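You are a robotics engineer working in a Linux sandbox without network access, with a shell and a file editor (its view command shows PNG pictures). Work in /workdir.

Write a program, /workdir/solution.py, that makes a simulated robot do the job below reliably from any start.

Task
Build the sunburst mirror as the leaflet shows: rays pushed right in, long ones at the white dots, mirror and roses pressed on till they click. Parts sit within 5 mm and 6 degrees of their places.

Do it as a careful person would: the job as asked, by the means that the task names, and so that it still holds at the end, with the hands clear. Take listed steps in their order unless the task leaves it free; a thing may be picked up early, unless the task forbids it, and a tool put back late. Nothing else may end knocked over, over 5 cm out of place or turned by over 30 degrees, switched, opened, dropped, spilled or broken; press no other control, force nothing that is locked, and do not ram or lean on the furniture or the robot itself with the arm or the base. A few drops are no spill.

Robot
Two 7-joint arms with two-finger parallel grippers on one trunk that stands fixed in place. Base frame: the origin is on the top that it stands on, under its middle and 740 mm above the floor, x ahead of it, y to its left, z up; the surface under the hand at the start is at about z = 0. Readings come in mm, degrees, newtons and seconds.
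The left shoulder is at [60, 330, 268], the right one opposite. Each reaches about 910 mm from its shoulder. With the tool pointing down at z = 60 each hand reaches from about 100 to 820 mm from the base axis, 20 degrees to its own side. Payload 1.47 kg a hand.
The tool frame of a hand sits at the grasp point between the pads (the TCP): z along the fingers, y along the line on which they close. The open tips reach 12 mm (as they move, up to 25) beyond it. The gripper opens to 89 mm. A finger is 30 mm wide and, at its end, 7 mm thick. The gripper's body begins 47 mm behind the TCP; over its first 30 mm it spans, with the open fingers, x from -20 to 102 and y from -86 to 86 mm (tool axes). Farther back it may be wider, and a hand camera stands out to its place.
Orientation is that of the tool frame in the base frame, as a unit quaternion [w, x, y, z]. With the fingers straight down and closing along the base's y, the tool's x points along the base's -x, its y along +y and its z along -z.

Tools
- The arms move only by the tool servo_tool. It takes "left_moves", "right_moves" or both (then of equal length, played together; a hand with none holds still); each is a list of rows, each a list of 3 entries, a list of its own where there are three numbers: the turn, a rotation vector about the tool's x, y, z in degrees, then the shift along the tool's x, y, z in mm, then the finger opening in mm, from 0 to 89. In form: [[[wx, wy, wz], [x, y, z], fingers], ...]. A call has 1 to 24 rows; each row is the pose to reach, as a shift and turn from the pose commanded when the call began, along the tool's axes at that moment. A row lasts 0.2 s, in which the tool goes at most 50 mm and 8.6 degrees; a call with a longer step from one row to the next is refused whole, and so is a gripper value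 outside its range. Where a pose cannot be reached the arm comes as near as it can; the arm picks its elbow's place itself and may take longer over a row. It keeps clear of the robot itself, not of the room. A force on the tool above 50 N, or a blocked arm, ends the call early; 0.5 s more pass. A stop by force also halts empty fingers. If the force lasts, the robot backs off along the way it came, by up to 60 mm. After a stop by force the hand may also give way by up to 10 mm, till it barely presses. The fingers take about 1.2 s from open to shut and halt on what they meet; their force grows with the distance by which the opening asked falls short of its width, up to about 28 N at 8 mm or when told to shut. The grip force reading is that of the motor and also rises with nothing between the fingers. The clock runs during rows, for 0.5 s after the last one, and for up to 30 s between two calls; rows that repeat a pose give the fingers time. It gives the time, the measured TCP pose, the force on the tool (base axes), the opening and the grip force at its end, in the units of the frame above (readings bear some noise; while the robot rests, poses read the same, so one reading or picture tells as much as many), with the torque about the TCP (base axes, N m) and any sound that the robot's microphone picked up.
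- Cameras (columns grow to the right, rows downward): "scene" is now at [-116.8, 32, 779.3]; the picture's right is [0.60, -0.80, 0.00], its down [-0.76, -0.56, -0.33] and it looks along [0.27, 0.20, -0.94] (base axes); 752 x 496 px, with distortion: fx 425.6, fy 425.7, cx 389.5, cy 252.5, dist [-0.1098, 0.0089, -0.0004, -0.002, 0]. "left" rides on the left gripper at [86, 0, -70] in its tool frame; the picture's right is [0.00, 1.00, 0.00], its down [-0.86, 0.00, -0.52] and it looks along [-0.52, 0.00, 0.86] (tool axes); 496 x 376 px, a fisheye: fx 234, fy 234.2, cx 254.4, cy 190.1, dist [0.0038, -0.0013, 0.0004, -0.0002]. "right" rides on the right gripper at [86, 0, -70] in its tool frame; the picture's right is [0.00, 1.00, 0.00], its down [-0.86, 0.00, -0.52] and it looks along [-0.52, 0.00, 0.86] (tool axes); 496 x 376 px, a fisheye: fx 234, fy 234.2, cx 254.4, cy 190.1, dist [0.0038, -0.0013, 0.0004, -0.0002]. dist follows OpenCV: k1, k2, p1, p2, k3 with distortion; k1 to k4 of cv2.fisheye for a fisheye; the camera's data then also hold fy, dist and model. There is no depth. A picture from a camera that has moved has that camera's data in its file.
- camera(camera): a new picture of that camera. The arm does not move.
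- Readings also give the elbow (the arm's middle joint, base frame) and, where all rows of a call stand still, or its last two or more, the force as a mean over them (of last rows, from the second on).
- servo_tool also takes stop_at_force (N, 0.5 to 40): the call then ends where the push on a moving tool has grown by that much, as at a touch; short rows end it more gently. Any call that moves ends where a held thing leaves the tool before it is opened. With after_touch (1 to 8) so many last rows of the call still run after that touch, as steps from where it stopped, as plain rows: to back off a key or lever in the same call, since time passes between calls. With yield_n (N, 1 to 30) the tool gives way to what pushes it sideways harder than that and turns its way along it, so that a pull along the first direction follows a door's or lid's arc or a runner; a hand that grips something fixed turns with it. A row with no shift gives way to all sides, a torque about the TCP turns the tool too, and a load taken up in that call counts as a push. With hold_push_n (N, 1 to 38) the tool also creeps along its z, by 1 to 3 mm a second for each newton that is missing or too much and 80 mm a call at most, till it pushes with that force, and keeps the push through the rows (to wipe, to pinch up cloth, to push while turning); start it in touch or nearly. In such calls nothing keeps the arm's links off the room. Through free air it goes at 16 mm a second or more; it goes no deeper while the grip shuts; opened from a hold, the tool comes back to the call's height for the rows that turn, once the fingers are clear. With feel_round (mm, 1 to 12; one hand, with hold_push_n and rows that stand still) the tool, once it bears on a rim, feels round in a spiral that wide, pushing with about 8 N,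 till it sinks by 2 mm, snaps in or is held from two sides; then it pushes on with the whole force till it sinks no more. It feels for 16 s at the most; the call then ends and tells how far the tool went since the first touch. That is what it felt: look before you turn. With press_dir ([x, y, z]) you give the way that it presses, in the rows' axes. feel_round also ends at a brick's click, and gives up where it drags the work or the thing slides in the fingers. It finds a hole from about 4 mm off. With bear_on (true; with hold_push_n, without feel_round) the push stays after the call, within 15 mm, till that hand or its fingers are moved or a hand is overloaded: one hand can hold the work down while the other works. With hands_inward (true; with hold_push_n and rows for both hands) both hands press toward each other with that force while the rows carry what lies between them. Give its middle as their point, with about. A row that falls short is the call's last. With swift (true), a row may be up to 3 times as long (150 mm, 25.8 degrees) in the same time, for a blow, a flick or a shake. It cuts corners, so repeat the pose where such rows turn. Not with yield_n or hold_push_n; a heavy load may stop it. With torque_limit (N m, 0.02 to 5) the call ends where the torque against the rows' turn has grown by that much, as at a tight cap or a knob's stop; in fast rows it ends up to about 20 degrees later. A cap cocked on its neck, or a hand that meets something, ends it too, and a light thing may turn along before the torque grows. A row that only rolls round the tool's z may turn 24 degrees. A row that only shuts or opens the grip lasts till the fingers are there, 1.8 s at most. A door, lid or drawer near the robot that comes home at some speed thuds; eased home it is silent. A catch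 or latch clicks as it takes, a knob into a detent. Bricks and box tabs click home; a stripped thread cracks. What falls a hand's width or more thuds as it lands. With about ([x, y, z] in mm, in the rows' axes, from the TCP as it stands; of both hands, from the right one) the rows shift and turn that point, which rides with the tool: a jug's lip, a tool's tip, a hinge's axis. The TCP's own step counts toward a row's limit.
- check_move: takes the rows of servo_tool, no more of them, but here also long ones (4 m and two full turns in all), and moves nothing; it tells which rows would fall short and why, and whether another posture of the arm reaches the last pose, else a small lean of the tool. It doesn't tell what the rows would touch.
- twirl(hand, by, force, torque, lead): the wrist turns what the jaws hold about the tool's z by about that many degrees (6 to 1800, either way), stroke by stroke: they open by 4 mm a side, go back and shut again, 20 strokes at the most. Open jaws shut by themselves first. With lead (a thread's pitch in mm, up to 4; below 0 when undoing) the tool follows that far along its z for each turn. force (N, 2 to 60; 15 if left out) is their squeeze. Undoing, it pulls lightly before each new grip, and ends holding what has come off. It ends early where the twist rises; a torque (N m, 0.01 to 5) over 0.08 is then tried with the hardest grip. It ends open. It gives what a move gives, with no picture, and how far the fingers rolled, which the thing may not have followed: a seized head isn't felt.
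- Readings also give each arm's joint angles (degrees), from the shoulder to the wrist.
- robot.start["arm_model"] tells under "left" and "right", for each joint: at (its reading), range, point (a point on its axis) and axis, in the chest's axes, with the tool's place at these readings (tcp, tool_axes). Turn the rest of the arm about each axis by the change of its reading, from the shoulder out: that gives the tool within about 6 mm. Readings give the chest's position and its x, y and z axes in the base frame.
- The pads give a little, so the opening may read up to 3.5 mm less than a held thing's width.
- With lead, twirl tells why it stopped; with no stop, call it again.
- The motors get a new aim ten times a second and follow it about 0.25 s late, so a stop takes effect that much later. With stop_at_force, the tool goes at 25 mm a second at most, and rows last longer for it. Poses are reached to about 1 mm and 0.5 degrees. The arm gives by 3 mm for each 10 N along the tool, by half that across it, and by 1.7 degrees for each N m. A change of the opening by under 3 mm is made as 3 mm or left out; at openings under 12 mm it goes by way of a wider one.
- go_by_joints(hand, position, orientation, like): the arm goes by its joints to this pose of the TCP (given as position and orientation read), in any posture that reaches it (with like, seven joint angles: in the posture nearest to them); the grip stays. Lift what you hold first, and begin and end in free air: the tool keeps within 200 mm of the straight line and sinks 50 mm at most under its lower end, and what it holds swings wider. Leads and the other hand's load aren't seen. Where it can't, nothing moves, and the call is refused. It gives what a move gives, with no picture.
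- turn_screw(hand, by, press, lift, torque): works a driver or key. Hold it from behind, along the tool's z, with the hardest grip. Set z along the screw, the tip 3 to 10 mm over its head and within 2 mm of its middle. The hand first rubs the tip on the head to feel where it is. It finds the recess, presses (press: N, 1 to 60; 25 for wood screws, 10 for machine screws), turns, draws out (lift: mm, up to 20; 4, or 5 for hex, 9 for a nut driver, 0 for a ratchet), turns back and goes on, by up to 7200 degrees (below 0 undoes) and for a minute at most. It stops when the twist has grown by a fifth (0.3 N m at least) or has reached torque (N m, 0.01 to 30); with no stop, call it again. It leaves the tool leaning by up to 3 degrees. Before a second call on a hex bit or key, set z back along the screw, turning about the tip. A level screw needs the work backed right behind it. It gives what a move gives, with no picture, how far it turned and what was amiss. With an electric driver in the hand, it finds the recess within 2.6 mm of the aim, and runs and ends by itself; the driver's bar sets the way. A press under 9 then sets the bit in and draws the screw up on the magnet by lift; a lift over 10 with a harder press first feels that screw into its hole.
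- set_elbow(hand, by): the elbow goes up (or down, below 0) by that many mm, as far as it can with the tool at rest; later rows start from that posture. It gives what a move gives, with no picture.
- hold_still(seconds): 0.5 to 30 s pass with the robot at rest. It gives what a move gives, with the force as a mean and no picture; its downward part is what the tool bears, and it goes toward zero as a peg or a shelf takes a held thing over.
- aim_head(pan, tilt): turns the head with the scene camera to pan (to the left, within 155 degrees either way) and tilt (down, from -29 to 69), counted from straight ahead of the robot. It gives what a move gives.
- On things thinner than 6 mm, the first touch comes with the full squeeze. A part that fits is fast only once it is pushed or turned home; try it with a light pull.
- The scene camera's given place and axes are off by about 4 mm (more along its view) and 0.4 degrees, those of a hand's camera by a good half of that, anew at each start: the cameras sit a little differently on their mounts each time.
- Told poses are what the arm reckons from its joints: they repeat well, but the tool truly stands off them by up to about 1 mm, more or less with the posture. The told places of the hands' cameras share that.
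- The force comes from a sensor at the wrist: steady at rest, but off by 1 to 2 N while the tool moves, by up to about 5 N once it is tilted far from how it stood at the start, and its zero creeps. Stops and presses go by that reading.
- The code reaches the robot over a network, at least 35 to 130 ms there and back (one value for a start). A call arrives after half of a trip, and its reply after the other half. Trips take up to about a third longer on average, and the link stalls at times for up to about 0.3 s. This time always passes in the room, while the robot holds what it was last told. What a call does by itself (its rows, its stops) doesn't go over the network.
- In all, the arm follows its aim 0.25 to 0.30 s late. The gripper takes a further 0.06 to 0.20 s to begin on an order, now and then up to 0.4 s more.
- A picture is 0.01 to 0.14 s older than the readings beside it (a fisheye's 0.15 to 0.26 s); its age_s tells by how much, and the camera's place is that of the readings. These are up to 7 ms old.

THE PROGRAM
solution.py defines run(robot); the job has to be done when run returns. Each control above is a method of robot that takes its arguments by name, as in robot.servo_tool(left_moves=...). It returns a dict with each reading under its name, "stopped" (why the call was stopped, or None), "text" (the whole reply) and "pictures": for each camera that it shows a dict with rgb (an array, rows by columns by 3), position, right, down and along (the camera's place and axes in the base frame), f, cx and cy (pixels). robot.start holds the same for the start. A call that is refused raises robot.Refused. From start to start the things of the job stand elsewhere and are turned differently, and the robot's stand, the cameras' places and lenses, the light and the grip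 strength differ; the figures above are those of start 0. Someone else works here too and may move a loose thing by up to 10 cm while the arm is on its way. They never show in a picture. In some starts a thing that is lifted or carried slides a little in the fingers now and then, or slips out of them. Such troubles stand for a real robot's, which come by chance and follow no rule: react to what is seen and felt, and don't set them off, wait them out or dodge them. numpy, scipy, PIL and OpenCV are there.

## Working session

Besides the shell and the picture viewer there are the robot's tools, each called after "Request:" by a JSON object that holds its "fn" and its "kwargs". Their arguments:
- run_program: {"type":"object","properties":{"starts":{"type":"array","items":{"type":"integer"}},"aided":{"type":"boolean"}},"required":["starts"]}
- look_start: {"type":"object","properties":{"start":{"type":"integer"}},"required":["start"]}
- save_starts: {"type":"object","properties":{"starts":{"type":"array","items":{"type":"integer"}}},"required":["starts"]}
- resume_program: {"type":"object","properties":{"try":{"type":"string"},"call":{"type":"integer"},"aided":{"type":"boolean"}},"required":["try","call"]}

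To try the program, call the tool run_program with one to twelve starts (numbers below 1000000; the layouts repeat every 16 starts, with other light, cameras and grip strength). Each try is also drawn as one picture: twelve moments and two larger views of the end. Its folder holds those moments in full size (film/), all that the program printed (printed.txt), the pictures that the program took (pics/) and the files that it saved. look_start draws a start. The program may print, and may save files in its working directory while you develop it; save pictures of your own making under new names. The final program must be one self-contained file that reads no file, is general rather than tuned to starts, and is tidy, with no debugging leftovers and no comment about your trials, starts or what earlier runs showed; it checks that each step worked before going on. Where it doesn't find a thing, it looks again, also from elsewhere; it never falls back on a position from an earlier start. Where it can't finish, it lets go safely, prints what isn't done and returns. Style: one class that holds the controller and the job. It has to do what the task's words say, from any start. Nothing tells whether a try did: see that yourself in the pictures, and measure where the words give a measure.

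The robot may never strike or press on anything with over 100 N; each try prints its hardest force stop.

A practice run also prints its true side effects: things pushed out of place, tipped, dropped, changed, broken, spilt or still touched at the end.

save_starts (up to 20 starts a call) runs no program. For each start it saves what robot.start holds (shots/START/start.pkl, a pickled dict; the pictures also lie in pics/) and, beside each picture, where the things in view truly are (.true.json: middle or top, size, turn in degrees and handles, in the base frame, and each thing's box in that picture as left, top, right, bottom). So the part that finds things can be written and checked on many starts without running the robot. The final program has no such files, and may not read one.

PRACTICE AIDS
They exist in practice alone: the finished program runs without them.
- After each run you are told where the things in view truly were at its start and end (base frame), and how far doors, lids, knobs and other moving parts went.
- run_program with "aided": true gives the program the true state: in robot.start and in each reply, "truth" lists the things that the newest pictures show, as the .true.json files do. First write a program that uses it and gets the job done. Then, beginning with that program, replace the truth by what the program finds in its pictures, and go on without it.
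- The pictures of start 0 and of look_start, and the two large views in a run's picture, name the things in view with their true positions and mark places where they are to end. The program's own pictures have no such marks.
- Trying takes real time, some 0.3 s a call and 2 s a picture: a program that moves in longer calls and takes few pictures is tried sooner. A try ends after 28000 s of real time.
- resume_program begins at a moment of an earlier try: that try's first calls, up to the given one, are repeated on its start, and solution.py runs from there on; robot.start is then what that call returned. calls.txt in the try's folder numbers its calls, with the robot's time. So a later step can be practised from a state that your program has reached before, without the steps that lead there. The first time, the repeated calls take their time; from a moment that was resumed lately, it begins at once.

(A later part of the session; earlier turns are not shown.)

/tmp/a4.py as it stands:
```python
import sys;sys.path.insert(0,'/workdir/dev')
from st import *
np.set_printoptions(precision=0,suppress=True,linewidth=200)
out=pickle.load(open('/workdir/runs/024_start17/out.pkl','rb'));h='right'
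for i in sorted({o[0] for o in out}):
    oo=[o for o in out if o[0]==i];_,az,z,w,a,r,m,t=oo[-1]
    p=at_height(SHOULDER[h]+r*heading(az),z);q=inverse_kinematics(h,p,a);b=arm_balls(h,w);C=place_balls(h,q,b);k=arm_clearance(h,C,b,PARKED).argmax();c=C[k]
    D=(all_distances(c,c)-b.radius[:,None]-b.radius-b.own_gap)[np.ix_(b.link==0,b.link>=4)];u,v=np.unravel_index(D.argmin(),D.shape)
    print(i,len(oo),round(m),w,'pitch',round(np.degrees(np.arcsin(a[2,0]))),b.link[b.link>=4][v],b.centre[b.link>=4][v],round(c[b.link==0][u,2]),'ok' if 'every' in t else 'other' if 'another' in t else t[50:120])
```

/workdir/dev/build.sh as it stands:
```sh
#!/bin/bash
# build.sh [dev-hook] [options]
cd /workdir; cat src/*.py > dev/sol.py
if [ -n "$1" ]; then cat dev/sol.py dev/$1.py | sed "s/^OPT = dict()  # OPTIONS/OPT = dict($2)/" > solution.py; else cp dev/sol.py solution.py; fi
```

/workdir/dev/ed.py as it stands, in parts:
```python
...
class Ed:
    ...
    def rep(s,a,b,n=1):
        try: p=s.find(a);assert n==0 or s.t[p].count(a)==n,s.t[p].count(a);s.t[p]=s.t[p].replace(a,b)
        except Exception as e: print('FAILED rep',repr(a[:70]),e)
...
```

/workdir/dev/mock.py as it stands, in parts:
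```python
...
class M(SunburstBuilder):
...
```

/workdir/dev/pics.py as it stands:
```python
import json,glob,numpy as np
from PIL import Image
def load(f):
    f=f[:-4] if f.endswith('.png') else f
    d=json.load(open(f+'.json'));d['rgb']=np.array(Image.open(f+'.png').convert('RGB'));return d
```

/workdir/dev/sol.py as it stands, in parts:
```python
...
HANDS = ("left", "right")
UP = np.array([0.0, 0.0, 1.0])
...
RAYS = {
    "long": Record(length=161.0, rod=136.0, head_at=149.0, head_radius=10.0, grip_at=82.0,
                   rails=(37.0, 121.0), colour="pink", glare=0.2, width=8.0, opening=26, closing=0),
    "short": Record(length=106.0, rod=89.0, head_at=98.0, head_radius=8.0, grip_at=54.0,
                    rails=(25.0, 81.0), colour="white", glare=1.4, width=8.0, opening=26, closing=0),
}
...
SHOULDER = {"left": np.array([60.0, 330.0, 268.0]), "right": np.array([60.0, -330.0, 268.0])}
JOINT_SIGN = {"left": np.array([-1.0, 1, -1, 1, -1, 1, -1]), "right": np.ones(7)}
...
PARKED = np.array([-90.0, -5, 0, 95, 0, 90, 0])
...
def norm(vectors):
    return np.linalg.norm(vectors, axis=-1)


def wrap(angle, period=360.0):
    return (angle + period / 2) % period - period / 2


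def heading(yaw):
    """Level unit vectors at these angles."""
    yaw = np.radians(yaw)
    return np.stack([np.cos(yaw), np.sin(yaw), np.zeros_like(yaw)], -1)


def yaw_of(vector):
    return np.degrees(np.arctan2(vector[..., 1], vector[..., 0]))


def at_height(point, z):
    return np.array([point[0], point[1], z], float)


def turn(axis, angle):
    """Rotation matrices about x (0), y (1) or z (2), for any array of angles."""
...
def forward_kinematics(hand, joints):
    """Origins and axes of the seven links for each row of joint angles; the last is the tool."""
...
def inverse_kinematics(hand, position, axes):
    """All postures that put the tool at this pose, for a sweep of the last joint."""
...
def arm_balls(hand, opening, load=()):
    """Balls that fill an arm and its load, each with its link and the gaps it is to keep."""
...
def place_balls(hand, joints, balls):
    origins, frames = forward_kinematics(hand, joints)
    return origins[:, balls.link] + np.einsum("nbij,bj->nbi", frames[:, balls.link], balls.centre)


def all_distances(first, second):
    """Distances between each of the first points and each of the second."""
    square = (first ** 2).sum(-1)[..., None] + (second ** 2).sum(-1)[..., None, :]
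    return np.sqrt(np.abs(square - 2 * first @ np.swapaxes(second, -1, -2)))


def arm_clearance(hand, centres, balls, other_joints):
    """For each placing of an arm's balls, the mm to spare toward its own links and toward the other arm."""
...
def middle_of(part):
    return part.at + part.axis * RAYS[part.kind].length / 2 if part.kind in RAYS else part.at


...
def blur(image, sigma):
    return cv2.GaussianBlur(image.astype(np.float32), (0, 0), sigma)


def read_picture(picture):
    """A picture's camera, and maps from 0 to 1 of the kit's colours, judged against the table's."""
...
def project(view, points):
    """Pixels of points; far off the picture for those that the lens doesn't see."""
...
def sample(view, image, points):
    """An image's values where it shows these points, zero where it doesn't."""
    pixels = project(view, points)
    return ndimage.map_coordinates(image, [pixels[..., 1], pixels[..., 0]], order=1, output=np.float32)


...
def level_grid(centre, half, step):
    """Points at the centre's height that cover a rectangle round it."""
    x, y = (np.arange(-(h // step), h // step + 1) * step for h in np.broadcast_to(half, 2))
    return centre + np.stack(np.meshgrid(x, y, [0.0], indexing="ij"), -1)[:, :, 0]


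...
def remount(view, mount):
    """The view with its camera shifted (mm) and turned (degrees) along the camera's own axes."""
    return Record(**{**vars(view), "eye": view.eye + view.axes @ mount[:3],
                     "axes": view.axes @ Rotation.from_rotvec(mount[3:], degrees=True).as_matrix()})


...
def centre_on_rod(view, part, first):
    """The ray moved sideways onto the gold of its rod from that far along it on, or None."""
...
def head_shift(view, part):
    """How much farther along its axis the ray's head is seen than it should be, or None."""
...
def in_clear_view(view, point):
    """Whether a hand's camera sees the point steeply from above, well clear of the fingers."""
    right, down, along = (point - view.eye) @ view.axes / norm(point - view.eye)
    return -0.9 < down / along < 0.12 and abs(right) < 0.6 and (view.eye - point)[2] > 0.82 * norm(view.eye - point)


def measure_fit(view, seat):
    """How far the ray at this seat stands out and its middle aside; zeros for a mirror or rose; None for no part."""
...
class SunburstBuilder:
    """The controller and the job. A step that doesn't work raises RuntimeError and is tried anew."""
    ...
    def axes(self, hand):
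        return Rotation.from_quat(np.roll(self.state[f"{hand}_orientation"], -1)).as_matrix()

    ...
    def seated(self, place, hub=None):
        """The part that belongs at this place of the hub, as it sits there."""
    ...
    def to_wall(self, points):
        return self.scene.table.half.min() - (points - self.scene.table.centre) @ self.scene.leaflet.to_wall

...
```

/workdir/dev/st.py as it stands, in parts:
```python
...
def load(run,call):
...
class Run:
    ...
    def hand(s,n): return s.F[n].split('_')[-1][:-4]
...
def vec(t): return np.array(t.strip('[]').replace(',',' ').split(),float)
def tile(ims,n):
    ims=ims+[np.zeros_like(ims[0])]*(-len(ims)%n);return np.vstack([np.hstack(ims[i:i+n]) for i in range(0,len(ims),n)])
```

```bash
cd /workdir; dev/py /tmp/a4.py | sort -k7,10 | cut -d' ' -f2- | cut -c1-48 | paste - - | head -70
```

```text
1 -13 48 pitch 42 5 [-76 0 -5] 226 at its end (1	1 -12 26 pitch 28 5 [-76 0 32] 226 would meet th
1 -13 10 pitch 42 5 [-76 0 32] 226 at its end (1	1 -11 10 pitch 42 5 [-76 0 32] 268 , 4 at its en
1 -9 10 pitch -14 5 [-76 0 32] 268 , 4 at its en	1 -11 72 pitch 14 5 [-76 0 32] 268 , 4 at its en
1 -13 26 pitch 28 5 [-76 0 32] 268 , 4 at its en	1 -13 26 pitch 28 5 [-76 0 70] 268 , 4 at its en
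1 -13 26 pitch -42 5 [-76 0 70] 226 at its end (	1 -13 10 pitch 14 5 [-76 0 70] 268 , 4 at its en
1 -13 10 pitch 14 5 [-76 0 70] 268 , 4 at its en	1 -13 48 pitch 42 5 [-76 0 70] 185 at its end (1
1 -12 48 pitch 28 5 [-76 0 70] 226 , 4 at its en	1 -13 26 pitch 42 5 [-76 0 70] 226 , 4 at its en
1 -13 26 pitch 0 6 [-42 0 -92] 143 would meet th	1 -14 26 pitch 0 6 [-42 0 -92] 101 , 4 at its en
1 -13 10 pitch -28 6 [-42 0 -92] 143 would meet 	1 -13 26 pitch 0 6 [-42 0 -92] 143 , 4 at its en
1 -13 26 pitch -14 6 [-42 0 -92] 185 would meet 	1 -14 10 pitch -28 6 [-42 0 -92] 143 would meet 
1 -12 48 pitch -14 6 [-42 0 -92] 185 would meet 	1 -14 72 pitch 0 6 [-42 0 -92] 101 , 4 at its en
1 -14 10 pitch -42 6 [0 -1 8] 60 would meet the 	1 -13 48 pitch -28 6 [0 -20 7] 60 would meet the
1 -13 26 pitch 0 6 [0 -28 -72] 143 would meet th	1 -13 26 pitch 14 6 [0 -28 -72] 185 would meet t
1 -13 26 pitch 42 6 [0 -28 -72] 101 would meet t	1 -13 10 pitch -42 6 [0 -28 -72] 143 would meet 
1 -13 10 pitch 42 6 [0 -28 -72] 101 would meet t	1 -12 10 pitch 42 6 [0 -28 -72] 101 would meet t
1 -13 26 pitch 0 6 [0 -28 -72] 101 would meet th	1 -12 26 pitch -42 6 [0 -28 -72] 101 , 4 at its 
1 -12 26 pitch 42 6 [0 -28 -72] 101 would meet t	1 -12 48 pitch 0 6 [0 -28 -72] 185 , 4 at its en
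1 -13 26 pitch 42 6 [0 -28 -72] 101 would meet t	1 -13 10 pitch 42 6 [0 -28 -72] 101 would meet t
1 -14 10 pitch -42 6 [0 -31 -54] 60 at its end (	1 -13 26 pitch -28 6 [0 -39 -54] 143 would meet 
1 -13 26 pitch 42 6 [0 -39 -54] 101 would meet t	1 -13 48 pitch -28 6 [0 -50 -54] 143 , 4 at its 
1 -12 48 pitch 28 6 [0 -50 -54] 143 would meet t	1 -14 48 pitch -28 6 [0 -50 -54] 60 , 4 at its e
1 -12 48 pitch 28 6 [0 -50 -54] 143 would meet t	1 -14 48 pitch 28 6 [0 -50 -54] 60 would meet th
1 -13 48 pitch 14 6 [0 -50 -54] 101 would meet t	1 -13 48 pitch 28 6 [0 -50 -54] 60 would meet th
1 -12 72 pitch -14 6 [0 -62 -54] 143 , 4 at its 	1 -13 72 pitch 0 6 [0 -62 -54] 101 would meet th
1 -12 72 pitch 28 6 [0 -62 -54] 60 would meet th	1 -14 72 pitch -42 6 [0 -62 -54] 143 , 4 at its 
1 -12 72 pitch 14 6 [0 -62 -54] 60 at its end (1	1 -14 72 pitch 28 6 [0 -62 -54] 101 would meet t
1 -13 72 pitch 28 6 [0 -62 -54] 143 would meet t	1 -13 72 pitch -14 6 [0 -62 -54] 101 , 4 at its 
1 -13 72 pitch 28 6 [0 -62 -54] 101 would meet t	1 -13 72 pitch 0 6 [0 -62 -54] 101 would meet th
1 -13 72 pitch -28 6 [0 -62 -54] 143 , 4 at its 	1 -14 26 pitch -42 6 [0 -9 8] 60 would meet the 
1 -13 26 pitch -42 6 [0 -9 8] 18 would meet the 	1 -12 48 pitch -42 6 [0 20 7] 60 would meet the 
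1 -13 48 pitch -42 6 [0 20 7] 18 would meet the 	1 -12 48 pitch -28 6 [0 20 7] 60 would meet the 
1 -13 48 pitch -28 6 [0 20 7] 18 would meet the 	1 -13 48 pitch -42 6 [0 20 7] 18 , 7 at its end 
1 -12 10 pitch 14 6 [0 28 -72] 101 , 4 at its en	1 -13 48 pitch -42 6 [0 28 -72] 101 would meet t
1 -13 26 pitch 14 6 [0 28 -72] 143 , 7 at its en	1 -12 26 pitch -14 6 [0 28 -72] 101 would meet t
1 -13 26 pitch 0 6 [0 28 -72] 143 , 7 at its end	1 -13 10 pitch 42 6 [0 28 -72] 143 , 4 at its en
1 -12 10 pitch 0 6 [0 28 -72] 185 would meet the	1 -14 26 pitch 14 6 [0 28 -72] 185 would meet th
1 -13 10 pitch 14 6 [0 28 -72] 101 , 4 at its en	1 -12 26 pitch 0 6 [0 28 -72] 143 would meet the
1 -12 72 pitch -14 6 [0 28 -72] 101 would meet t	1 -13 10 pitch 0 6 [0 28 -72] 185 would meet the
1 -14 26 pitch 14 6 [0 28 -72] 185 at its end (1	1 -12 10 pitch 0 6 [0 28 -72] 101 , 4 at its end
1 -13 26 pitch 28 6 [0 28 -72] 101 , 4 at its en	1 -12 26 pitch -14 6 [0 28 -72] 101 , 7 at its e
1 -12 10 pitch -28 6 [0 28 -72] 101 would meet t	1 -14 26 pitch -28 6 [0 39 -54] 101 would meet t
1 -14 26 pitch 42 6 [0 39 -54] 101 would meet th	1 -13 26 pitch 42 6 [0 39 -54] 143 , 4 at its en
1 -13 26 pitch 28 6 [0 39 -54] 101 would meet th	1 -13 48 pitch 28 6 [0 50 -54] 143 , 4 at its en
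1 -13 48 pitch -14 6 [0 50 -54] 60 , 4 at its en	1 -12 48 pitch 42 6 [0 50 -54] 60 , 4 at its end
1 -13 48 pitch -14 6 [0 50 -54] 143 would meet t	1 -14 48 pitch -42 6 [0 50 -54] 143 would meet t
1 -14 72 pitch 0 6 [0 62 -54] 101 , 4 at its end	1 -14 72 pitch -28 6 [0 62 -54] 60 , 7 at its en
1 -14 72 pitch 14 6 [0 62 -54] 143 would meet th	1 -14 72 pitch 42 6 [0 62 -54] 60 at its end (1 
1 -13 72 pitch 42 6 [0 62 -54] 101 , 4 at its en	1 -12 72 pitch -14 6 [0 62 -54] 101 would meet t
1 -13 72 pitch -42 6 [0 62 -54] 60 , 4 at its en	1 -12 48 pitch 42 6 [88 0 -76] 143 , 4 at its en
1 -14 72 pitch 0 6 [88 0 -76] 101 would meet the	1 -13 72 pitch 28 6 [88 0 -76] 143 would meet th
1 -13 72 pitch 42 6 [88 0 -76] 143 would meet th	1 -14 26 pitch 28 6 [88 0 -76] 185 would meet th
1 -13 10 pitch 14 6 [88 0 -76] 185 would meet th	1 -14 26 pitch 42 6 [88 0 -76] 226 , 4 at its en
1 -12 72 pitch 42 6 [88 0 -76] 185 , 4 at its en	1 -12 26 pitch 42 6 [88 0 -76] 143 ok
1 -14 26 pitch 42 6 [88 0 -76] 226 , 4 at its en	1 -12 48 pitch 42 6 [88 0 -76] 143 would meet th
1 -14 48 pitch 42 6 [88 0 -76] 226 would meet th	1 -13 72 pitch -14 6 [88 0 -76] 143 would meet t
1 -13 72 pitch 28 6 [88 0 -76] 143 would meet th	1 -12 26 pitch 28 6 [88 0 -76] 226 would meet th
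1 -13 26 pitch -14 6 [88 0 -76] 60 , 4 at its en	1 -13 48 pitch 42 6 [88 0 -76] 226 would meet th
1 -13 48 pitch 0 6 [88 0 -76] 143 other	1 -13 72 pitch 0 6 [88 0 -76] 101 , 4 at its end
1 -12 26 pitch 42 6 [88 0 -76] 226 would meet th	1 -13 10 pitch 14 6 [88 0 -76] 143 would meet th
1 -14 72 pitch 42 6 [88 0 -76] 143 , 4 at its en	1 -13 48 pitch 42 6 [88 0 -76] 143 ok
1 -14 10 pitch 14 6 [88 0 -76] 185 would meet th	1 -13 72 pitch 28 6 [88 0 -76] 185 would meet th
```

```bash
cd /workdir; sed -i 's/024_start17/025_start17/' /tmp/a4.py; dev/py /tmp/a4.py | sort -k7,10 | cut -d' ' -f2- | sed 's/pitch /p/' | cut -c1-40 | paste - - - | head -50
```

```text
11 12 48 p42 5 [-76 0 -5] 226 other	6 3 26 p28 5 [-76 0 32] 226 other	3 -8 10 p42 5 [-76 0 32] 226 other
6 2 10 p42 5 [-76 0 32] 268 other	5 -1 26 p28 5 [-76 0 32] 268 other	11 13 26 p-42 5 [-76 0 32] 268 , 4 at it
3 -3 72 p14 5 [-76 0 32] 268 other	7 3 26 p42 5 [-76 0 32] 268 other	3 -6 26 p28 5 [-76 0 32] 268 other
4 -2 10 p14 5 [-76 0 70] 268 other	9 7 48 p-42 5 [-76 0 70] 143 other	3 -3 10 p14 5 [-76 0 70] 268 other
4 -5 48 p42 5 [-76 0 70] 185 other	6 4 48 p28 5 [-76 0 70] 226 other	7 2 72 p42 5 [-76 0 70] 185 other
4 -1 26 p0 6 [-42 0 -92] 143 other	4 -2 26 p0 6 [-42 0 -92] 101 other	6 7 26 p-14 6 [-42 0 -92] 185 ok
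6 6 10 p-28 6 [-42 0 -92] 143 other	2 -8 48 p-14 6 [-42 0 -92] 185 other	4 -2 72 p0 6 [-42 0 -92] 101 other
11 26 10 p-42 6 [0 -1 8] 60 ok	11 26 48 p-28 6 [0 -20 7] 60 would meet 	7 11 26 p0 6 [0 -28 -72] 143 other
9 14 10 p-42 6 [0 -28 -72] 143 ok	11 23 10 p42 6 [0 -28 -72] 101 would mee	10 21 10 p42 6 [0 -28 -72] 101 ok
11 27 26 p0 6 [0 -28 -72] 101 other	5 3 26 p-42 6 [0 -28 -72] 101 ok	8 14 26 p42 6 [0 -28 -72] 101 ok
5 2 26 p42 6 [0 -28 -72] 101 other	11 22 10 p42 6 [0 -28 -72] 101 would mee	11 20 10 p-42 6 [0 -28 -72] 101 , 4 at i
8 14 26 p-28 6 [0 -39 -54] 143 other	8 13 26 p42 6 [0 -39 -54] 101 ok	4 -1 48 p-28 6 [0 -50 -54] 143 ok
5 3 48 p28 6 [0 -50 -54] 143 other	9 16 48 p-28 6 [0 -50 -54] 60 other	7 12 48 p28 6 [0 -50 -54] 143 other
7 8 48 p28 6 [0 -50 -54] 60 ok	6 7 48 p14 6 [0 -50 -54] 101 other	9 18 48 p28 6 [0 -50 -54] 60 other
4 0 72 p-14 6 [0 -62 -54] 143 other	6 6 72 p0 6 [0 -62 -54] 101 other	6 7 72 p28 6 [0 -62 -54] 60 other
3 -6 72 p-42 6 [0 -62 -54] 143 other	5 3 72 p14 6 [0 -62 -54] 60 other	4 -4 72 p28 6 [0 -62 -54] 101 other
4 -3 72 p28 6 [0 -62 -54] 143 ok	4 -2 72 p-14 6 [0 -62 -54] 101 other	4 -2 72 p28 6 [0 -62 -54] 101 ok
6 5 72 p0 6 [0 -62 -54] 101 other	3 -5 72 p-28 6 [0 -62 -54] 143 other	11 26 26 p-42 6 [0 -9 8] 60 ok
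10 23 26 p-42 6 [0 -9 8] 18 ok	9 20 48 p-42 6 [0 20 7] 60 other	5 2 48 p-42 6 [0 20 7] 18 ok
9 19 48 p-28 6 [0 20 7] 18 other	9 19 10 p14 6 [0 28 -72] 101 other	11 21 10 p42 6 [0 28 -72] 143 other
6 8 10 p0 6 [0 28 -72] 185 other	6 6 26 p14 6 [0 28 -72] 185 other	11 27 10 p14 6 [0 28 -72] 101 , 4 at its
7 12 26 p0 6 [0 28 -72] 143 other	7 10 10 p0 6 [0 28 -72] 185 other	9 17 26 p14 6 [0 28 -72] 185 other
6 7 10 p0 6 [0 28 -72] 101 other	11 24 26 p28 6 [0 28 -72] 101 , 4 at its	11 27 26 p-14 6 [0 28 -72] 101 other
11 25 10 p-28 6 [0 28 -72] 101 would mee	10 18 26 p42 6 [0 39 -54] 143 other	7 10 26 p28 6 [0 39 -54] 101 ok
7 10 48 p28 6 [0 50 -54] 143 other	10 22 48 p-14 6 [0 50 -54] 60 other	7 12 48 p42 6 [0 50 -54] 60 other
7 11 48 p-14 6 [0 50 -54] 143 other	7 10 48 p-42 6 [0 50 -54] 143 other	11 22 48 p-42 6 [0 50 -54] 60 other
8 12 72 p0 6 [0 62 -54] 101 other	7 7 72 p-14 6 [0 62 -54] 60 other	8 9 72 p42 6 [0 62 -54] 60 other
3 -5 72 p-14 6 [0 62 -54] 101 other	6 7 72 p-42 6 [0 62 -54] 60 other	2 -8 48 p42 6 [88 0 -76] 143 other
3 -8 72 p0 6 [88 0 -76] 101 other	9 17 72 p28 6 [88 0 -76] 143 ok	3 -5 72 p42 6 [88 0 -76] 143 ok
5 2 26 p28 6 [88 0 -76] 185 ok	2 -10 10 p14 6 [88 0 -76] 185 other	8 14 26 p42 6 [88 0 -76] 226 other
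5 2 48 p42 6 [88 0 -76] 226 ok	6 7 72 p-14 6 [88 0 -76] 143 other	4 -2 72 p28 6 [88 0 -76] 143 other
5 3 26 p28 6 [88 0 -76] 226 ok	9 18 26 p-14 6 [88 0 -76] 60 other	8 15 48 p42 6 [88 0 -76] 226 ok
4 -2 48 p0 6 [88 0 -76] 185 other	1 -13 48 p0 6 [88 0 -76] 143 other	4 -4 72 p0 6 [88 0 -76] 101 other
6 8 26 p42 6 [88 0 -76] 226 ok	4 -1 10 p14 6 [88 0 -76] 143 ok	4 -2 72 p42 6 [88 0 -76] 143 other
1 -13 48 p42 6 [88 0 -76] 143 ok	2 -10 10 p14 6 [88 0 -76] 185 other	4 -2 72 p28 6 [88 0 -76] 185 ok
```

```bash
cd /workdir; cat > /tmp/a5.py <<'E'
import sys;sys.path.insert(0,'/workdir/dev')
from st import *
np.set_printoptions(precision=0,suppress=True,linewidth=200)
out=pickle.load(open('/workdir/runs/025_start17/out.pkl','rb'));h='right';D=[]
for i in sorted({o[0] for o in out}):
    oo=[o for o in out if o[0]==i];_,az,z,w,a,r,m,t=oo[-1]
    if 'no clear' in t: continue
    p=at_height((r-2)*heading(az),z);q=inverse_kinematics(h,p+at_height(SHOULDER[h],0),a);b=arm_balls(h,w);C=place_balls(h,q,b);k=arm_clearance(h,C,b,PARKED).argmax();c=C[k]
    d=(all_distances(c,c)-b.radius[:,None]-b.radius-b.own_gap)[np.ix_(b.link<=1,(b.link>=4)&(b.link<6))].min()
    if d<12: continue
    D.append(((np.outer(np.arange(0,269,4),UP)-p)@a,az,z,w,a))
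col=np.array([d[0] for d in D]);print(len(D))
def balls(x): 
    b=x.reshape(-1,4);return np.vstack([b,b*[1,-1,1,1]])
def clr(x):
    B=balls(x);return (all_distances(col,B[:,:3]).min(1)-B[:,3]-48)
x0=np.array([[0,70,-54,39],[0,48,-34,33],[0,40,-4,31],[88,0,-76,44],[-42,0,-92,47],[0,0,-95,60],[0,28,-72,52.]]).ravel()
print(np.sort(clr(x0).min(1)))
f=lambda x:np.r_[np.where((c:=clr(x).min(1))>0,c*1.0,c*1.0),(x-x0)*0.15]
x=least_squares(f,x0,loss='soft_l1',f_scale=3).x;print(x.reshape(-1,4));c=clr(x);print(np.sort(c.min(1)))
for i in np.argsort(-c.min(1))[:12]: print(round(c[i].min()),c[i].argmin()%7,round(D[i][1]),D[i][2:4],round(np.degrees(np.arcsin(D[i][4][2,0]))))
E
dev/py /tmp/a5.py
```

```text
75
[-22 -22 -21 -20 -19 -18 -17 -16 -15 -15 -15 -15 -15 -15 -15 -14 -13 -13 -12 -12 -12 -11 -11 -11 -10 -10 -10 -10 -9 -9 -9 -9 -9 -8 -8 -7 -7 -7 -6.
 -6 -6 -5 -5 -5 -4 -4 -4 -4 -4 -4 -3 -2 -2 -2 -2 -1 -1 -0 1 1 2 3 4 4 7 7 9 11 13 13 13 14 15 21 37]
[[-2 60 -58 37]
 [0 48 -34 33]
 [-1 30 1 46]
 [101 0 -82 34]
 [-38 -0 -93 44]
 [-0 -0 -95 60]
 [3 33 -72 58]]
[-13 -13 -13 -12 -11 -10 -9 -9 -9 -8 -6 -6 -6 -6 -6 -5 -5 -5 -5 -4 -4 -3 -3 -3 -3 -3 -2 -2 -1 -1 -1 -1 -0 -0 -0 -0 0 0 0.
 1 1 1 1 1 1 1 1 1 1 2 2 2 2 3 3 3 4 4 4 4 4 5 6 7 7 8 8 9 10 10 10 11 11 11 15]
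15 2 -28 (np.int64(60), np.int64(26)) -42
11 2 -1 (np.int64(100), np.int64(26)) 42
11 0 1 (np.int64(28), np.int64(72)) 0
11 3 -24 (np.int64(28), np.int64(26)) -14
10 0 34 (np.int64(28), np.int64(26)) 0
10 0 -20 (np.int64(28), np.int64(48)) -14
10 2 -129 (np.int64(28), np.int64(72)) 28
9 2 -55 (np.int64(28), np.int64(72)) 42
8 0 -116 (np.int64(28), np.int64(26)) -14
8 2 -11 (np.int64(100), np.int64(48)) 42
7 0 20 (np.int64(28), np.int64(48)) 28
7 0 55 (np.int64(28), np.int64(72)) 0
```

```bash
cd /workdir; cat > /tmp/a6.py <<'E'
import sys;sys.path.insert(0,'/workdir/dev')
from st import *
np.set_printoptions(precision=0,suppress=True,linewidth=200)
def rel(h,q):
    P,F=forward_kinematics(h,q);M=np.diag([1,JOINT_SIGN[h][0],1.])
    return np.einsum('nji,nj->ni',F[:,0],P[:,-1]-P[:,0])@M, M@F[:,0].transpose(0,2,1)@F[:,-1]
try: OK,B,E=pickle.load(open('/tmp/a6.pkl','rb'))
except Exception:
    OK=[]
    for d in sorted(glob.glob('/workdir/runs/0*')):
        try: a=pickle.load(open(d+'/replies.pkl','rb'))
        except Exception: continue
        for n,name,o in a:
            if 'left_joint angles' in o and name!='camera':
                for h in HANDS:
                    if norm((np.array(o[h+'_position'])-SHOULDER[h])[:2])<190:
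                        q=np.array(o[h+'_joint angles']);b=arm_balls(h,o[h+'_grip_width'])
                        if arm_clearance(h,place_balls(h,q,b),b,PARKED)[0]<32: p,A=rel(h,q);OK.append((p[0],A[0],o[h+'_grip_width']))
    out=pickle.load(open('/workdir/runs/025_start17/out.pkl','rb'));h='right';B=[]
    for i in sorted({o[0] for o in out}):
        oo=[o for o in out if o[0]==i];_,az,z,w,a,r,m,t=oo[-1]
        if 'no clear' in t: continue
        q=inverse_kinematics(h,at_height(SHOULDER[h]+(r-2)*heading(az),z),a);b=arm_balls(h,w);c=place_balls(h,q,b)
        d=(all_distances(c[:,b.link<=1],c[:,(b.link>=4)&(b.link<6)])-48-42-22).min((1,2));q=q[d>8]
        if len(q)>3: B.append((*rel(h,q[::max(1,len(q)//16)]),w))
    E=[(*rel('left',np.array(Run('023_start16').R[n]['left_joint angles'])),48) for n in (591,759)]
    pickle.dump((OK,B,E),open('/tmp/a6.pkl','wb'))
print(len(OK),len(B))
def model(x):
    g=x[:20].reshape(5,4);return g,x[20:22],x[22:]
def clr(x,p,A,w):
    g,sl,c=model(x);w=np.broadcast_to(w,len(p))
    G=np.tile(g,(len(p),1,1));G[:,0,1]+=sl[0]/40*(w-48)/2;G[:,1,1]+=sl[1]/40*(w-48)/2;G=np.concatenate([G,G*[1,-1,1,1]],1)
    C=p[:,None]+np.einsum('nij,nbj->nbi',A,G[...,:3]);zs=np.arange(-260,1,20.)
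    L=np.vstack([np.c_[0*zs,0*zs,zs,np.interp(zs,[-260,-200,-130,-70,0],[c[0],c[1],48,c[2],48])],[[0,c[3],c[4],c[5]],[0,85,0,40]]])
    return (all_distances(C,L[:,:3])-L[:,3]-G[...,3:]).min((1,2))
okp=[np.array(v) for v in zip(*OK)]
x0=np.r_[np.array([[0,60,-58,37],[0,30,0,44],[95,0,-80,38],[-42,0,-92,45],[0,30,-72,55.]]).ravel(),10,10,48,48,48,30,-20,50]
def res(x): return np.array([clr(x,*b).max() for b in B]),np.array([clr(x,*e)[0] for e in E]),clr(x,*okp)
def f(x):
    b,e,o=res(x);return np.r_[b,4*e,np.minimum(o,0),(x-x0)*0.12]
x=least_squares(f,x0,loss='soft_l1',f_scale=3,max_nfev=40).x;print(*model(x));b,e,o=res(x);print(np.sort(b),e,np.sort(o)[:30])
E
dev/py /tmp/a6.py
```

```text
224 81
[[-1 61 -54 31]
 [4 25 3 44]
 [107 -0 -78 28]
 [-35 -8 -110 46]
 [-2 29 -71 53]] [8 -2] [36 59 46 30 -20 50]
[-19 -17 -15 -10 -8 -7 -7 -7 -7 -7 -7 -6 -6 -6 -5 -5 -5 -5 -5 -4 -4 -4 -3 -3 -3 -3 -3 -3 -3 -2 -2 -2 -2 -1 -1 -1 -1 -1 -1.
 -0 -0 -0 -0 -0 -0 0 0 0 0 1 1 1 1 2 2 2 2 2 3 3 3 3 4 4 4 4 5 5 5 5 5 5 5 6 6 7 7 8.
 9 9 48] [3 1] [-6 -4 1 1 1 1 1 1 1 1 2 2 2 2 3 3 3 3 4 7 7 7 8 8 8 8 9 9 10 10]
```

```bash
cd /workdir; cat > /tmp/e.py <<'E'
import sys;sys.path.insert(0,'/workdir/dev')
from ed import Ed
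with Ed() as e:
    e.rep('''    (0, (0, 0, -250), (0, 0, 0), 48), (0, (0, 30, 0), (0, 50, 0), 48),
''','''    (0, (0, 0, -250), (0, 0, 0), 48), (0, (0, 0, -200), (0, 0, -200), 59), (0, (0, 30, -15), (0, 50, 0), 49),
''')
    e.rep('''    rows = np.array(rows)
    return Record(link''','''    rows += [(6, 0, side * y, z, 0, -50, own_gap)  # the robot keeps room for its fingers as if they were wide open
             for side in (1, -1) for y, z, own_gap in ((25, 3, 46), (61, -54, 36), (29, -71, 56))]
    rows += [(6, *ball, 3, 4) for ball in load]
    rows = np.array(rows)
    return Record(link''')
E
grep -n "load" src/10_geometry.py; grep -n -A12 "^def arm_balls" src_021/10_geometry.py; cat /tmp/w1.py
```

```text
99:    """Which way round the wrist is: 0 as a rule, else 1 or -1. It can't change over with a load held upright."""
156:def arm_balls(hand, opening, load=()):
157:    """Balls that fill an arm and its load, each with its link and the gaps it is to keep."""
122:def arm_balls(hand, opening, load=()):
123-    """Balls that fill an arm and its load, each with its link and the gaps it is to keep."""
124-    half, drawn = opening / 2, FINGER_TIP - finger_reach(opening)
125-    fingers = [(0, side * (half + y), z, 17) for side in (1, -1) for y, z in ((-4, 8 - drawn), (4, -22 - drawn), (26, -54))]
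126-    rows = [(link, *ball, 22 if link < 4 else 12, 25) for link, *capsule in LINK_CAPSULES for ball in capsule_balls(*capsule)]
127-    rows += [(6, *ball, 3, 16) for ball in fingers] + [(6, *ball, 0, 0) for ball in load]
128-    rows = np.array(rows)
129-    return Record(link=rows[:, 0].astype(int), centre=rows[:, 1:4] * np.where(rows[:, :1] < 6, [1, JOINT_SIGN[hand][0], 1], 1),
130-                  radius=rows[:, 4], gap=rows[:, 5], own_gap=rows[:, 6])
131-
132-
133-def place_balls(hand, joints, balls):
134-    origins, frames = forward_kinematics(hand, joints)
from st import *
for s in range(16):
    b=world(s);bad=[]
    for p in list(b.loose):
        sl=b.fixed_slabs()+[x for q in b.loose if q.kind!=p.kind and STAGES.index(q.kind)>STAGES.index(p.kind) for x in outline(q)]
        pl=b.plan_grasps(p,sl,plain=False);c=min([x.cost for x in pl.values()],default=999)
        if c>75: bad.append(f'{p.kind}{middle_of(p)[:2]}{c:.0f}')
        if c==999: print(s,p.kind,middle_of(p));why(b,p,top=3)
    print(s,*bad)
```

```bash
cd /workdir; sed -i 's/(6, \*ball, 3, 4) for ball in load/(6, *ball, 0, 0) for ball in load/' /tmp/e.py; python3 /tmp/e.py; dev/build.sh; cd dev; time ./py /tmp/w1.py 2>&1 | cut -c1-200
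```

```text
0
1 rose[-8 -424]76
2
3
4
5 short[81 -434]99
6 mirror[38 446]77
7 rose[-10 -420]81
8 mirror[160 366]133
9 short[65 -472]78
10
11
12
13
14 mirror[62 427]139
15
real	1m18.938s
user	1m17.462s
sys	0m1.017s
```

```bash
cd /workdir; cat > /tmp/a7.py <<'E'
import sys;sys.path.insert(0,'/workdir/dev')
from st import *
np.set_printoptions(precision=0,suppress=True,linewidth=200)
b=load('023_start19',470);h='right';q=np.linspace([0.2,-5.9,30,49.4,-13.8,38.5,19.3],[-44.9,-5.5,15,72.2,-6.9,64.2,9.7],11);bl=arm_balls(h,18);c=place_balls(h,q,bl)
w=b.to_wall(c)-bl.radius
for i in range(11): k=w[i].argmin();print(q[i,0].round(),w[i,k].round(),c[i,k],bl.centre[k])
# closest approaches to the wall by height in all runs
best={}
for d in sorted(glob.glob('/workdir/runs/02[123]_*')):
    try: b=load(d.split('/')[-1],9999)
    except Exception: continue
    for h in HANDS:
        Q=np.array([o[h+'_joint angles'] for o in b.R.values() if h+'_joint angles' in o]);bl=arm_balls(h,30);c=place_balls(h,Q,bl);w=b.to_wall(c)-bl.radius
        for z in range(0,1100,100):
            m=(c[...,2]>=z)&(c[...,2]<z+100)
            if m.any(): best.setdefault(z,[]).append(round(w[m].min()))
for z in best: print(z,sorted(best[z])[:10])
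E
dev/py /tmp/a7.py
```

```text
0.0 169.0 [446 -98 973] [0 5 8]
-4.0 127.0 [488 -135 945] [0 5 8]
-9.0 91.0 [524 -180 916] [0 5 8]
-13.0 62.0 [553 -230 886] [0 5 8]
-18.0 40.0 [575 -274 856] [0 -5 8]
-22.0 26.0 [589 -331 824] [0 -5 8]
-27.0 20.0 [595 -389 792] [0 -5 8]
-31.0 23.0 [592 -448 759] [0 -5 8]
-36.0 34.0 [581 -506 727] [0 -5 8]
-40.0 54.0 [561 -562 694] [0 -5 8]
-45.0 81.0 [534 -613 662] [0 -5 8]
0 [46, 48, 50, 57, 59, 63, 66, 75, 75, 76]
100 [20, 22, 22, 23, 23, 24, 29, 32, 33, 33]
200 [13, 20, 21, 29, 31, 35, 41, 42, 42, 45]
300 [24, 27, 27, 30, 30, 32, 37, 39, 44, 45]
400 [22, 34, 37, 40, 43, 43, 46, 48, 49, 51]
500 [28, 32, 35, 40, 43, 44, 45, 45, 57, 58]
600 [21, 38, 40, 42, 65, 68, 69, 69, 76, 76]
700 [16, 42, 71, 76, 88, 93, 103, 116, 118, 130]
800 [25, 41, 89, 92, 96, 98, 108, 140, 141, 206]
900 [62, 112, 122, 206, 265, 273, 360, 512]
1000 [204, 241, 251, 352, 414, 421, 579]
```

```bash
cd /workdir; cat > /tmp/a8.py <<'E'
import sys;sys.path.insert(0,'/workdir/dev')
from st import *
for d in sorted(glob.glob('/workdir/runs/02[123]_*')):
    try: R=Run(d.split('/')[-1])
    except Exception: continue
    names={n:k for n,k,_ in pickle.load(open(d+'/replies.pkl','rb'))}
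    for n,l in R.L:
        if 'slipped' in l and 'TROUBLE' in l:
            h=[x for k,x in R.L if k<=n and x.startswith('take')][-1].split()[2]
            print(d[-11:],n,l[15:24],[(names[k][:2],R.R[k][h+'_grip_width'],R.R[k][h+'_grip_force'],round(R.R[k][h+'_position'][2]),'S' if R.R[k]['stopped'] else '') for k in range(n-2,n+2) if h+'_grip_width' in R.R.get(k,{})])
E
dev/py /tmp/a8.py; grep -a -h "inhand rose" runs/023*/log.txt | awk '{print $(NF-1), $NF}' | sort -n | sed -n '1,4p;$p'; grep -a -h "inhand" runs/02[23]*/log.txt | awk '$NF<15 && $4!="rose"' | head
```

```text
/021_start7 559 (hub) sli [('se', 36.4, 0.0, 47, ''), ('se', 10.0, 28.7, 47, ''), ('se', 0.0, 20.8, 121, 'S'), ('go', 0.0, 20.8, 395, '')]
022_start18 116 (hub) sli [('go', 10.0, 27.6, 171, ''), ('go', 10.0, 27.9, 162, ''), ('go', 0.0, 21.3, 125, 'S'), ('go', 0.0, 21.2, 418, '')]
022_start20 101 (hub) sli [('se', 10.0, 28.0, 122, ''), ('go', 10.0, 27.6, 123, ''), ('go', 0.0, 22.4, 124, 'S'), ('go', 0.0, 23.1, 274, '')]
022_start21 111 (hub) sli [('se', 35.6, 0.0, 47, ''), ('se', 10.0, 27.7, 48, ''), ('se', 0.0, 22.6, 98, 'S'), ('go', 0.0, 22.2, 303, '')]
022_start22 523 (long) sl [('go', 8.3, 28.1, 125, ''), ('go', 8.3, 27.7, 103, ''), ('se', 0.0, 22.5, 56, 'S'), ('se', 17.9, 0.0, 56, '')]
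022_start30 84 (rose) sl [('se', 31.7, 10.7, 27, ''), ('se', 31.7, 10.9, 102, ''), ('go', 28.1, 0.0, 102, 'S'), ('go', 28.1, 0.1, 279, '')]
023_start17 263 (long) sl [('se', 8.0, 28.0, 110, ''), ('go', 8.0, 28.0, 94, ''), ('go', 0.0, 21.0, 114, 'S'), ('go', 0.0, 21.2, 396, '')]
023_start22 96 (hub) sli [('se', 9.9, 28.2, 122, ''), ('go', 9.9, 28.6, 105, ''), ('go', 0.0, 23.1, 109, 'S'), ('go', 0.0, 22.7, 253, '')]
023_start22 137 (hub) sli [('go', 9.9, 28.4, 100, ''), ('go', 9.9, 27.7, 90, ''), ('go', 0.0, 22.7, 104, 'S'), ('go', 0.0, 23.1, 259, '')]
023_start29 126 (hub) sli [('se', 10.1, 28.1, 122, ''), ('go', 10.1, 27.5, 125, ''), ('se', 0.0, 20.0, 79, 'S'), ('se', 17.9, 0.1, 80, '')]
023_start29 444 (long) sl [('se', 26.3, 0.0, 27, ''), ('se', 8.1, 28.0, 27, ''), ('se', 8.1, 0.5, 100, ''), ('go', 8.1, 28.3, 250, '')]
31.1 10.3
31.1 10.9
31.2 7.4
31.2 8.0
35.1 15.7
 444  851.2    inhand long [ 0.2  0.6 -0.1] tilt 44 w 8.1 0.5
```

```bash
cd /workdir; cat > dev/insp.py <<'E'
"""dataset of inspection pictures: (run, file, mount, hub, [(kind, angle, seat, true gap or None)])"""
import sys;sys.path.insert(0,'/workdir/dev')
from st import *
KN = {'hub': 'hub', 'long': 'long rosebud', 'short': 'short pearl', 'mirror': 'mirror', 'rose': 'paper rose'}
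def make(pat):
    D=[]
    for d in sorted(glob.glob('/workdir/runs/'+pat)):
        try: R=Run(d.split('/')[-1])
        except Exception as e: continue
        for n,l in R.L:
            m=re.match(r'hub \[(.*?)\] ([-0-9.]+)',l)
            if not m or n not in R.F: continue
            j=json.load(open(R.F[n][:-4]+'.json'))
            if abs(j['position'][2]-300)>12: continue
            hub=dict(kind='hub',at=at_height(vec(m[1]),0),yaw=float(m[2]))
            D.append((d.split('/')[-1],n,R.F[n],R.mounts.get(R.hand(n),np.zeros(6)),hub,R.R[n]['truth']))
    return D
def seats(hub,truth):
    H=[t for t in truth if 'hub' in t['name']]
    for kind,angles in (("long", range(0, 360, 60)), ("short", range(30, 360, 60)),("mirror", [0]), ("rose", range(0, 360, 60))):
        for a in angles:
            s=SunburstBuilder.seated(None,Record(kind=kind,angle=a),hub);mid=middle_of(s)
            t=min((t for t in truth if KN[kind] in t['name']),key=lambda t:norm((t['centre']-mid)[:2]),default=None)
            g=None
            if t and H and norm((t['centre']-mid)[:2])<(22 if kind in RAYS else 8):
                g=norm((np.array(t['centre'])-H[0]['centre'])[:2])-norm((mid-hub.at)[:2])
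            yield kind,a,s,g
def view(rec): return remount(read_picture(pics.load(rec[2])),rec[3])
import json
if __name__=='__main__':
    D=make('02[123]_*');pickle.dump(D,open('/tmp/insp.pkl','wb'));print(len(D))
E
dev/py dev/insp.py; cat > /tmp/i1.py <<'E'
import sys;sys.path.insert(0,'/workdir/dev')
from insp import *
D=pickle.load(open('/tmp/insp.pkl','rb'));S=collections.defaultdict(lambda:collections.defaultdict(list))
for rec in D[::2]:
    v=view(rec);hub=Record(**rec[4]);L=np.log(blur(v.rgb,0.7)+8);red,blue=L[...,0]-L[...,1],L[...,2]-L[...,1]
    cloth=(red+blue>0.2)&(np.abs(red-blue)<0.2)&(L[...,1]>4);r0,b0=np.median(red[cloth])-0.14,np.median(blue[cloth])-0.16;red=red-r0;blue=blue-b0
    key=rec[0][4:]+rec[2].split('_')[-1][0];S[key]['cast'].append((r0,b0,np.median(L[...,1][cloth])))
    def col(p,h): g=level_grid(p,h,1.0);return [np.median(sample(v,i,g)) for i in (red,blue,v.light)]
    for kind,a,s,g in seats(hub,rec[5]):
        if kind=='short': S[key]['hub'].append(col(hub.at+52*s.axis+22*UP,3))
        if g is None: continue
        if kind=='long' and in_clear_view(v,s.at+161*s.axis): S[key]['bud'].append(col(s.at+(149+g)*s.axis,4));S[key]['tab'].append(col(s.at+150*turn(2,10)@s.axis,4))
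        if kind=='rose': S[key]['rose'].append(col(s.at+20*UP,8))
for k,s in S.items():
    o=k
    for name in ('cast','bud','tab','rose','hub'):
        if s[name]: a=np.array(s[name]);lo,hi=np.percentile(a,[2,98],axis=0);o+=f" | {name} r{lo[0]*100:.0f}..{hi[0]*100:.0f} b{lo[1]*100:.0f}..{hi[1]*100:.0f}"+(f" l{lo[2]*100:.0f}..{hi[2]*100:.0f}" if name in('rose','bud') else '')
    print(o)
E
time dev/py /tmp/i1.py
```

```text
python3.13: can't open file '/workdir/dev/dev/insp.py': [Errno 2] No such file or directory
Traceback (most recent call last):
 File "/tmp/i1.py", line 3, in <module>
 D=pickle.load(open('/tmp/insp.pkl','rb'));S=collections.defaultdict(lambda:collections.defaultdict(list))
 ~~~~^^^^^^^^^^^^^^^^^^^^^^
FileNotFoundError: [Errno 2] No such file or directory: '/tmp/insp.pkl'
real	0m0.788s
user	0m0.610s
sys	0m0.140s
```

```bash
cd /workdir; dev/py /workdir/dev/insp.py; time dev/py /tmp/i1.py | sed 's/start//; s/cast //; s/\.\./~/g'
```

```text
1353
0l | r-2~-1 b1~2 | bud r61~81 b16~17 l-36~-7 | tab r14~16 b15~18 | hub r9~12 b-10~-5
1r | r1~1 b-0~1 | bud r65~82 b16~17 l-40~-9 | tab r13~15 b14~18 | rose r32~48 b0~5 l-108~-62 | hub r8~14 b-10~-5
10r | r6~7 b-5~-3 | bud r72~83 b13~18 l-55~-10 | tab r10~19 b-33~18 | hub r7~14 b-12~-5
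11r | r-5~-5 b6~6 | hub r8~11 b-7~-5
3r | r1~2 b-2~-1 | bud r41~82 b15~17 l-38~-4 | tab r13~18 b14~18 | hub r8~13 b-10~-6
5r | r-1~-1 b0~1 | bud r67~82 b15~18 l-42~5 | tab r13~15 b14~18 | hub r8~12 b-10~-6
7r | r-4~-3 b4~5 | bud r69~83 b16~17 l-51~-5 | tab r13~16 b15~18 | rose r44~44 b4~4 l-70~-70 | hub r8~12 b-10~-4
9l | r-3~-3 b1~2 | hub r7~12 b-9~-4
16l | r1~2 b0~1 | bud r66~81 b15~18 l-42~-8 | tab r13~15 b15~18 | rose r25~53 b-0~6 l-119~-55 | hub r7~35 b-10~3
18l | r-0~0 b-0~1 | bud r75~82 b15~18 l-37~-5 | tab r13~16 b15~17 | rose r38~53 b2~7 l-122~-77 | hub r8~14 b-10~-4
19r | r3~4 b-1~-0 | bud r15~85 b13~18 l-32~4 | tab r13~20 b14~18 | rose r46~56 b-1~4 l-98~-65 | hub r7~38 b-12~2
20l | r5~6 b-5~-4 | bud r57~82 b14~18 l-34~-6 | tab r13~24 b-36~18 | hub r9~13 b-12~-5
21r | r-1~-1 b4~4 | bud r60~81 b15~17 l-40~6 | tab r13~15 b15~18 | rose r43~49 b3~5 l-91~-59 | hub r8~13 b-10~-4
22l | r-1~0 b1~3 | bud r74~83 b16~18 l-47~-8 | tab r13~16 b12~19 | hub r7~13 b-10~-4
25r | r-1~1 b-4~-2 | bud r56~72 b14~17 l-35~-14 | tab r14~15 b15~18 | rose r44~44 b3~4 l-80~-63 | hub r8~13 b-10~-5
26l | r-3~-2 b1~2 | bud r75~83 b14~17 l-42~-10 | tab r10~16 b6~18 | hub r7~12 b-9~-5
28l | r-3~-3 b6~7 | bud r76~82 b15~17 l-45~-11 | tab r8~26 b-32~18 | rose r28~47 b1~6 l-91~-55 | hub r8~25 b-9~-1
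29l | r-1~0 b2~4 | bud r77~83 b16~18 l-51~-7 | tab r9~16 b-2~19 | hub r8~13 b-10~-5
29r | r-7~-6 b8~9 | bud r76~80 b15~17 l-29~-5 | tab r11~15 b0~18 | rose r47~47 b6~6 l-68~-68 | hub r8~12 b-10~-5
31r | r-4~-3 b4~4 | bud r66~83 b15~18 l-51~2 | tab r13~16 b11~18 | rose r28~49 b-1~7 l-107~-51 | hub r6~36 b-10~4
17r | r-2~-2 b-2~-1 | bud r76~82 b15~17 l-53~-11 | tab r14~17 b14~19 | rose r42~49 b3~5 l-104~-60 | hub r8~36 b-11~2
19l | r3~3 b-0~1 | bud r75~84 b15~18 l-47~-11 | tab r14~17 b16~19 | rose r37~47 b3~5 l-92~-66 | hub r7~17 b-10~-3
23r | r8~9 b-4~-3 | bud r62~82 b16~17 l-42~-5 | tab r13~16 b14~18 | rose r44~51 b3~4 l-110~-55 | hub r8~34 b-10~2
25l | r-1~-1 b-4~-3 | bud r73~82 b15~17 l-49~-10 | tab r13~16 b14~18 | rose r42~53 b2~5 l-116~-74 | hub r8~23 b-10~-3
26r | r12~12 b-6~-5 | bud r62~83 b11~16 l-31~6 | tab r15~16 b14~16 | hub r3~12 b-11~-3
30l | r-1~-1 b1~2 | bud r76~82 b16~17 l-36~-7 | tab r13~15 b14~18 | rose r44~48 b4~5 l-82~-67 | hub r8~26 b-10~-3
real	0m19.690s
user	0m19.124s
sys	0m0.360s
```

```bash
cd /workdir; cat > /tmp/i2.py <<'E'
import sys;sys.path.insert(0,'/workdir/dev')
from insp import *
D=pickle.load(open('/tmp/insp.pkl','rb'));E=collections.defaultdict(list);bad=collections.defaultdict(list)
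for rec in D[int(sys.argv[1])::2]:
    v=view(rec);hub=Record(**rec[4])
    for kind,a,s,g in seats(hub,rec[5]):
        far=s.at+RAYS[kind].length*s.axis if kind in RAYS else s.at
        if not in_clear_view(v,far): continue
        f=measure_fit(v,s);ded=abs(wrap(yaw_of(-v.axes[:,1])-hub.yaw-a))<20
        if g is not None and f is None: bad[rec[0][4:],kind,'miss'].append((rec[1],a))
        elif g is None and f is not None and kind!='rose': bad[rec[0][4:],kind,'false'].append((rec[1],a))
        elif f and kind in RAYS: 
            head=s.at+RAYS[kind].head_at*s.axis;sight=(v.eye-head)/norm(v.eye-head)
            E[kind].append((f[0]-g,g,ded,sight@s.axis,*project(v,head),D.index(rec),a))
for k,b in bad.items(): print(k,len(b),b[:5])
for k,e in E.items():
    e=np.array(e)
    for d in (0,1): print(k,d,(e[:,2]==d).sum(),np.round(np.percentile(e[e[:,2]==d,0],[0,1,10,50,90,99,100]),1))
pickle.dump(dict(E),open(f'/tmp/i2_{sys.argv[1]}.pkl','wb'))
E
(dev/py /tmp/i2.py 0 > /tmp/o1 & dev/py /tmp/i2.py 1 > /tmp/o2; wait); cat /tmp/o1 /tmp/o2
```

```text
('start19', 'short', 'miss') 2 [(883, 90), (938, 90)]
('start16', 'rose', 'miss') 1 [(861, 180)]
('start26', 'long', 'miss') 4 [(269, 120), (343, 120), (417, 120), (491, 120)]
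long 0 921 [-7 -1 -0 0 1 2 6]
long 1 1 [-1 -1 -1 -1 -1 -1 -1]
short 0 977 [-5 -2 -1 0 1 2 3]
short 1 92 [-2 -1 -0 0 1 1 1]
('start21', 'long', 'miss') 1 [(921, 180)]
('start16', 'rose', 'miss') 2 [(623, 180), (789, 180)]
('start26', 'long', 'miss') 5 [(236, 60), (306, 120), (380, 120), (454, 120), (526, 120)]
long 0 906 [-2 -1 -0 0 1 2 3]
long 1 1 [-0 -0 -0 -0 -0 -0 -0]
short 0 968 [-2 -2 -1 0 1 2 2]
short 1 95 [-1 -1 -0 0 1 1 2]
```

```bash
cd /workdir; cat > /tmp/i3.py <<'E'
import sys;sys.path.insert(0,'/workdir/dev')
from insp import *
np.set_printoptions(precision=2,suppress=True,linewidth=200,formatter=None)
D=pickle.load(open('/tmp/insp.pkl','rb'));ims=[]
E={k:np.array(pickle.load(open('/tmp/i2_0.pkl','rb'))[k]+pickle.load(open('/tmp/i2_1.pkl','rb'))[k]) for k in RAYS}
for k,e in E.items():
    for lo in np.arange(-0.6,0.5,0.15):
        m=(e[:,3]>lo)&(e[:,3]<lo+0.15)
        if m.sum()>10: print(k,round(lo,2),m.sum(),round(e[m,0].mean(),2),round(e[m,0].std(),2))
cases=[(r,a) for r in D for run,n,a in (('023_start26',236,60),('023_start26',269,120),('022_start21',921,180),('023_start19',883,90),('023_start19',938,90)) if r[:2]==(run,n)]
for k,e in E.items(): cases+=[(D[int(x[6])],int(x[7])) for x in e[np.argsort(-np.abs(e[:,0]))[:4]]];print(e[np.argsort(-np.abs(e[:,0]))[:4],:4].tolist())
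for rec,a in cases[:12]:
    v=view(rec);s=SunburstBuilder.seated(None,Record(kind='short' if a%60 else 'long',angle=a),Record(**rec[4]))
    g=s.at+100*s.axis+level_grid(np.zeros(3),(100,24),0.5)@turn(2,yaw_of(s.axis)).T
    im=np.stack([sample(v,v.rgb[...,c].astype(np.float32),g) for c in (2,1,0)],-1);m=np.stack([sample(v,v.pink,g),sample(v,v.gold,g),np.clip(sample(v,v.yellow,g),0,1)],-1)*255
    ims.append(np.hstack([im,m]).astype(np.uint8));l=centre_on_rod(v,s,32);print(rec[:2],a,l and norm(l.at-s.at),l and head_shift(v,l))
cv2.imwrite('/tmp/v2.png',tile(ims,6))
E
dev/py /tmp/i3.py | cut -c1-250
```

```text
long -0.6 111 0.85 0.67
long -0.45 1710 0.45 0.67
short -0.45 847 -0.11 0.79
short -0.3 214 0.22 0.67
short -0.15 1068 0.23 0.58
[[-6.643708104000805, 1.8210196285638318, 0.0, -0.36962826281316663], [-6.47596144056886, 1.753712816693053, 0.0, -0.3754249281808421], [5.45936280765214, 0.3118584109699327, 0.0, -0.3948513244385814], [4.215690115546542, 0.7198067399882149, 0.0, -0.
[[-4.608704474155521, 3.1798382909455682, 0.0, -0.08961133469016046], [-4.300943404134989, 3.1798382909455114, 0.0, -0.09441207249571704], [2.552690558885652, 0.18538984847467077, 0.0, -0.40931687712396797], [-2.300899139176144, 3.000000000000014, 0.
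('022_start21', 921) 180 0.8937521814628323 None
('023_start26', 236) 60 0.07304268049786045 None
('023_start26', 269) 120 0.36135741631571405 None
('022_start19', 883) 60 2.9566981604294833 -6.020539365599875
('022_start19', 938) 60 2.45207986116461 -5.947322216119987
('022_start19', 883) 300 1.8655663674766918 4.5516384281236
('022_start19', 938) 300 0.9624494922087036 3.690667123778454
('022_start19', 883) 30 0.179784529769624 -3.0334943584905716
('022_start19', 938) 30 0.2760680264788864 -2.7577281533539235
('022_start19', 887) 150 0.3169976965093488 -0.5110582338513439
('021_start3', 834) 210 0.820748277967466 -2.377209907310217
```

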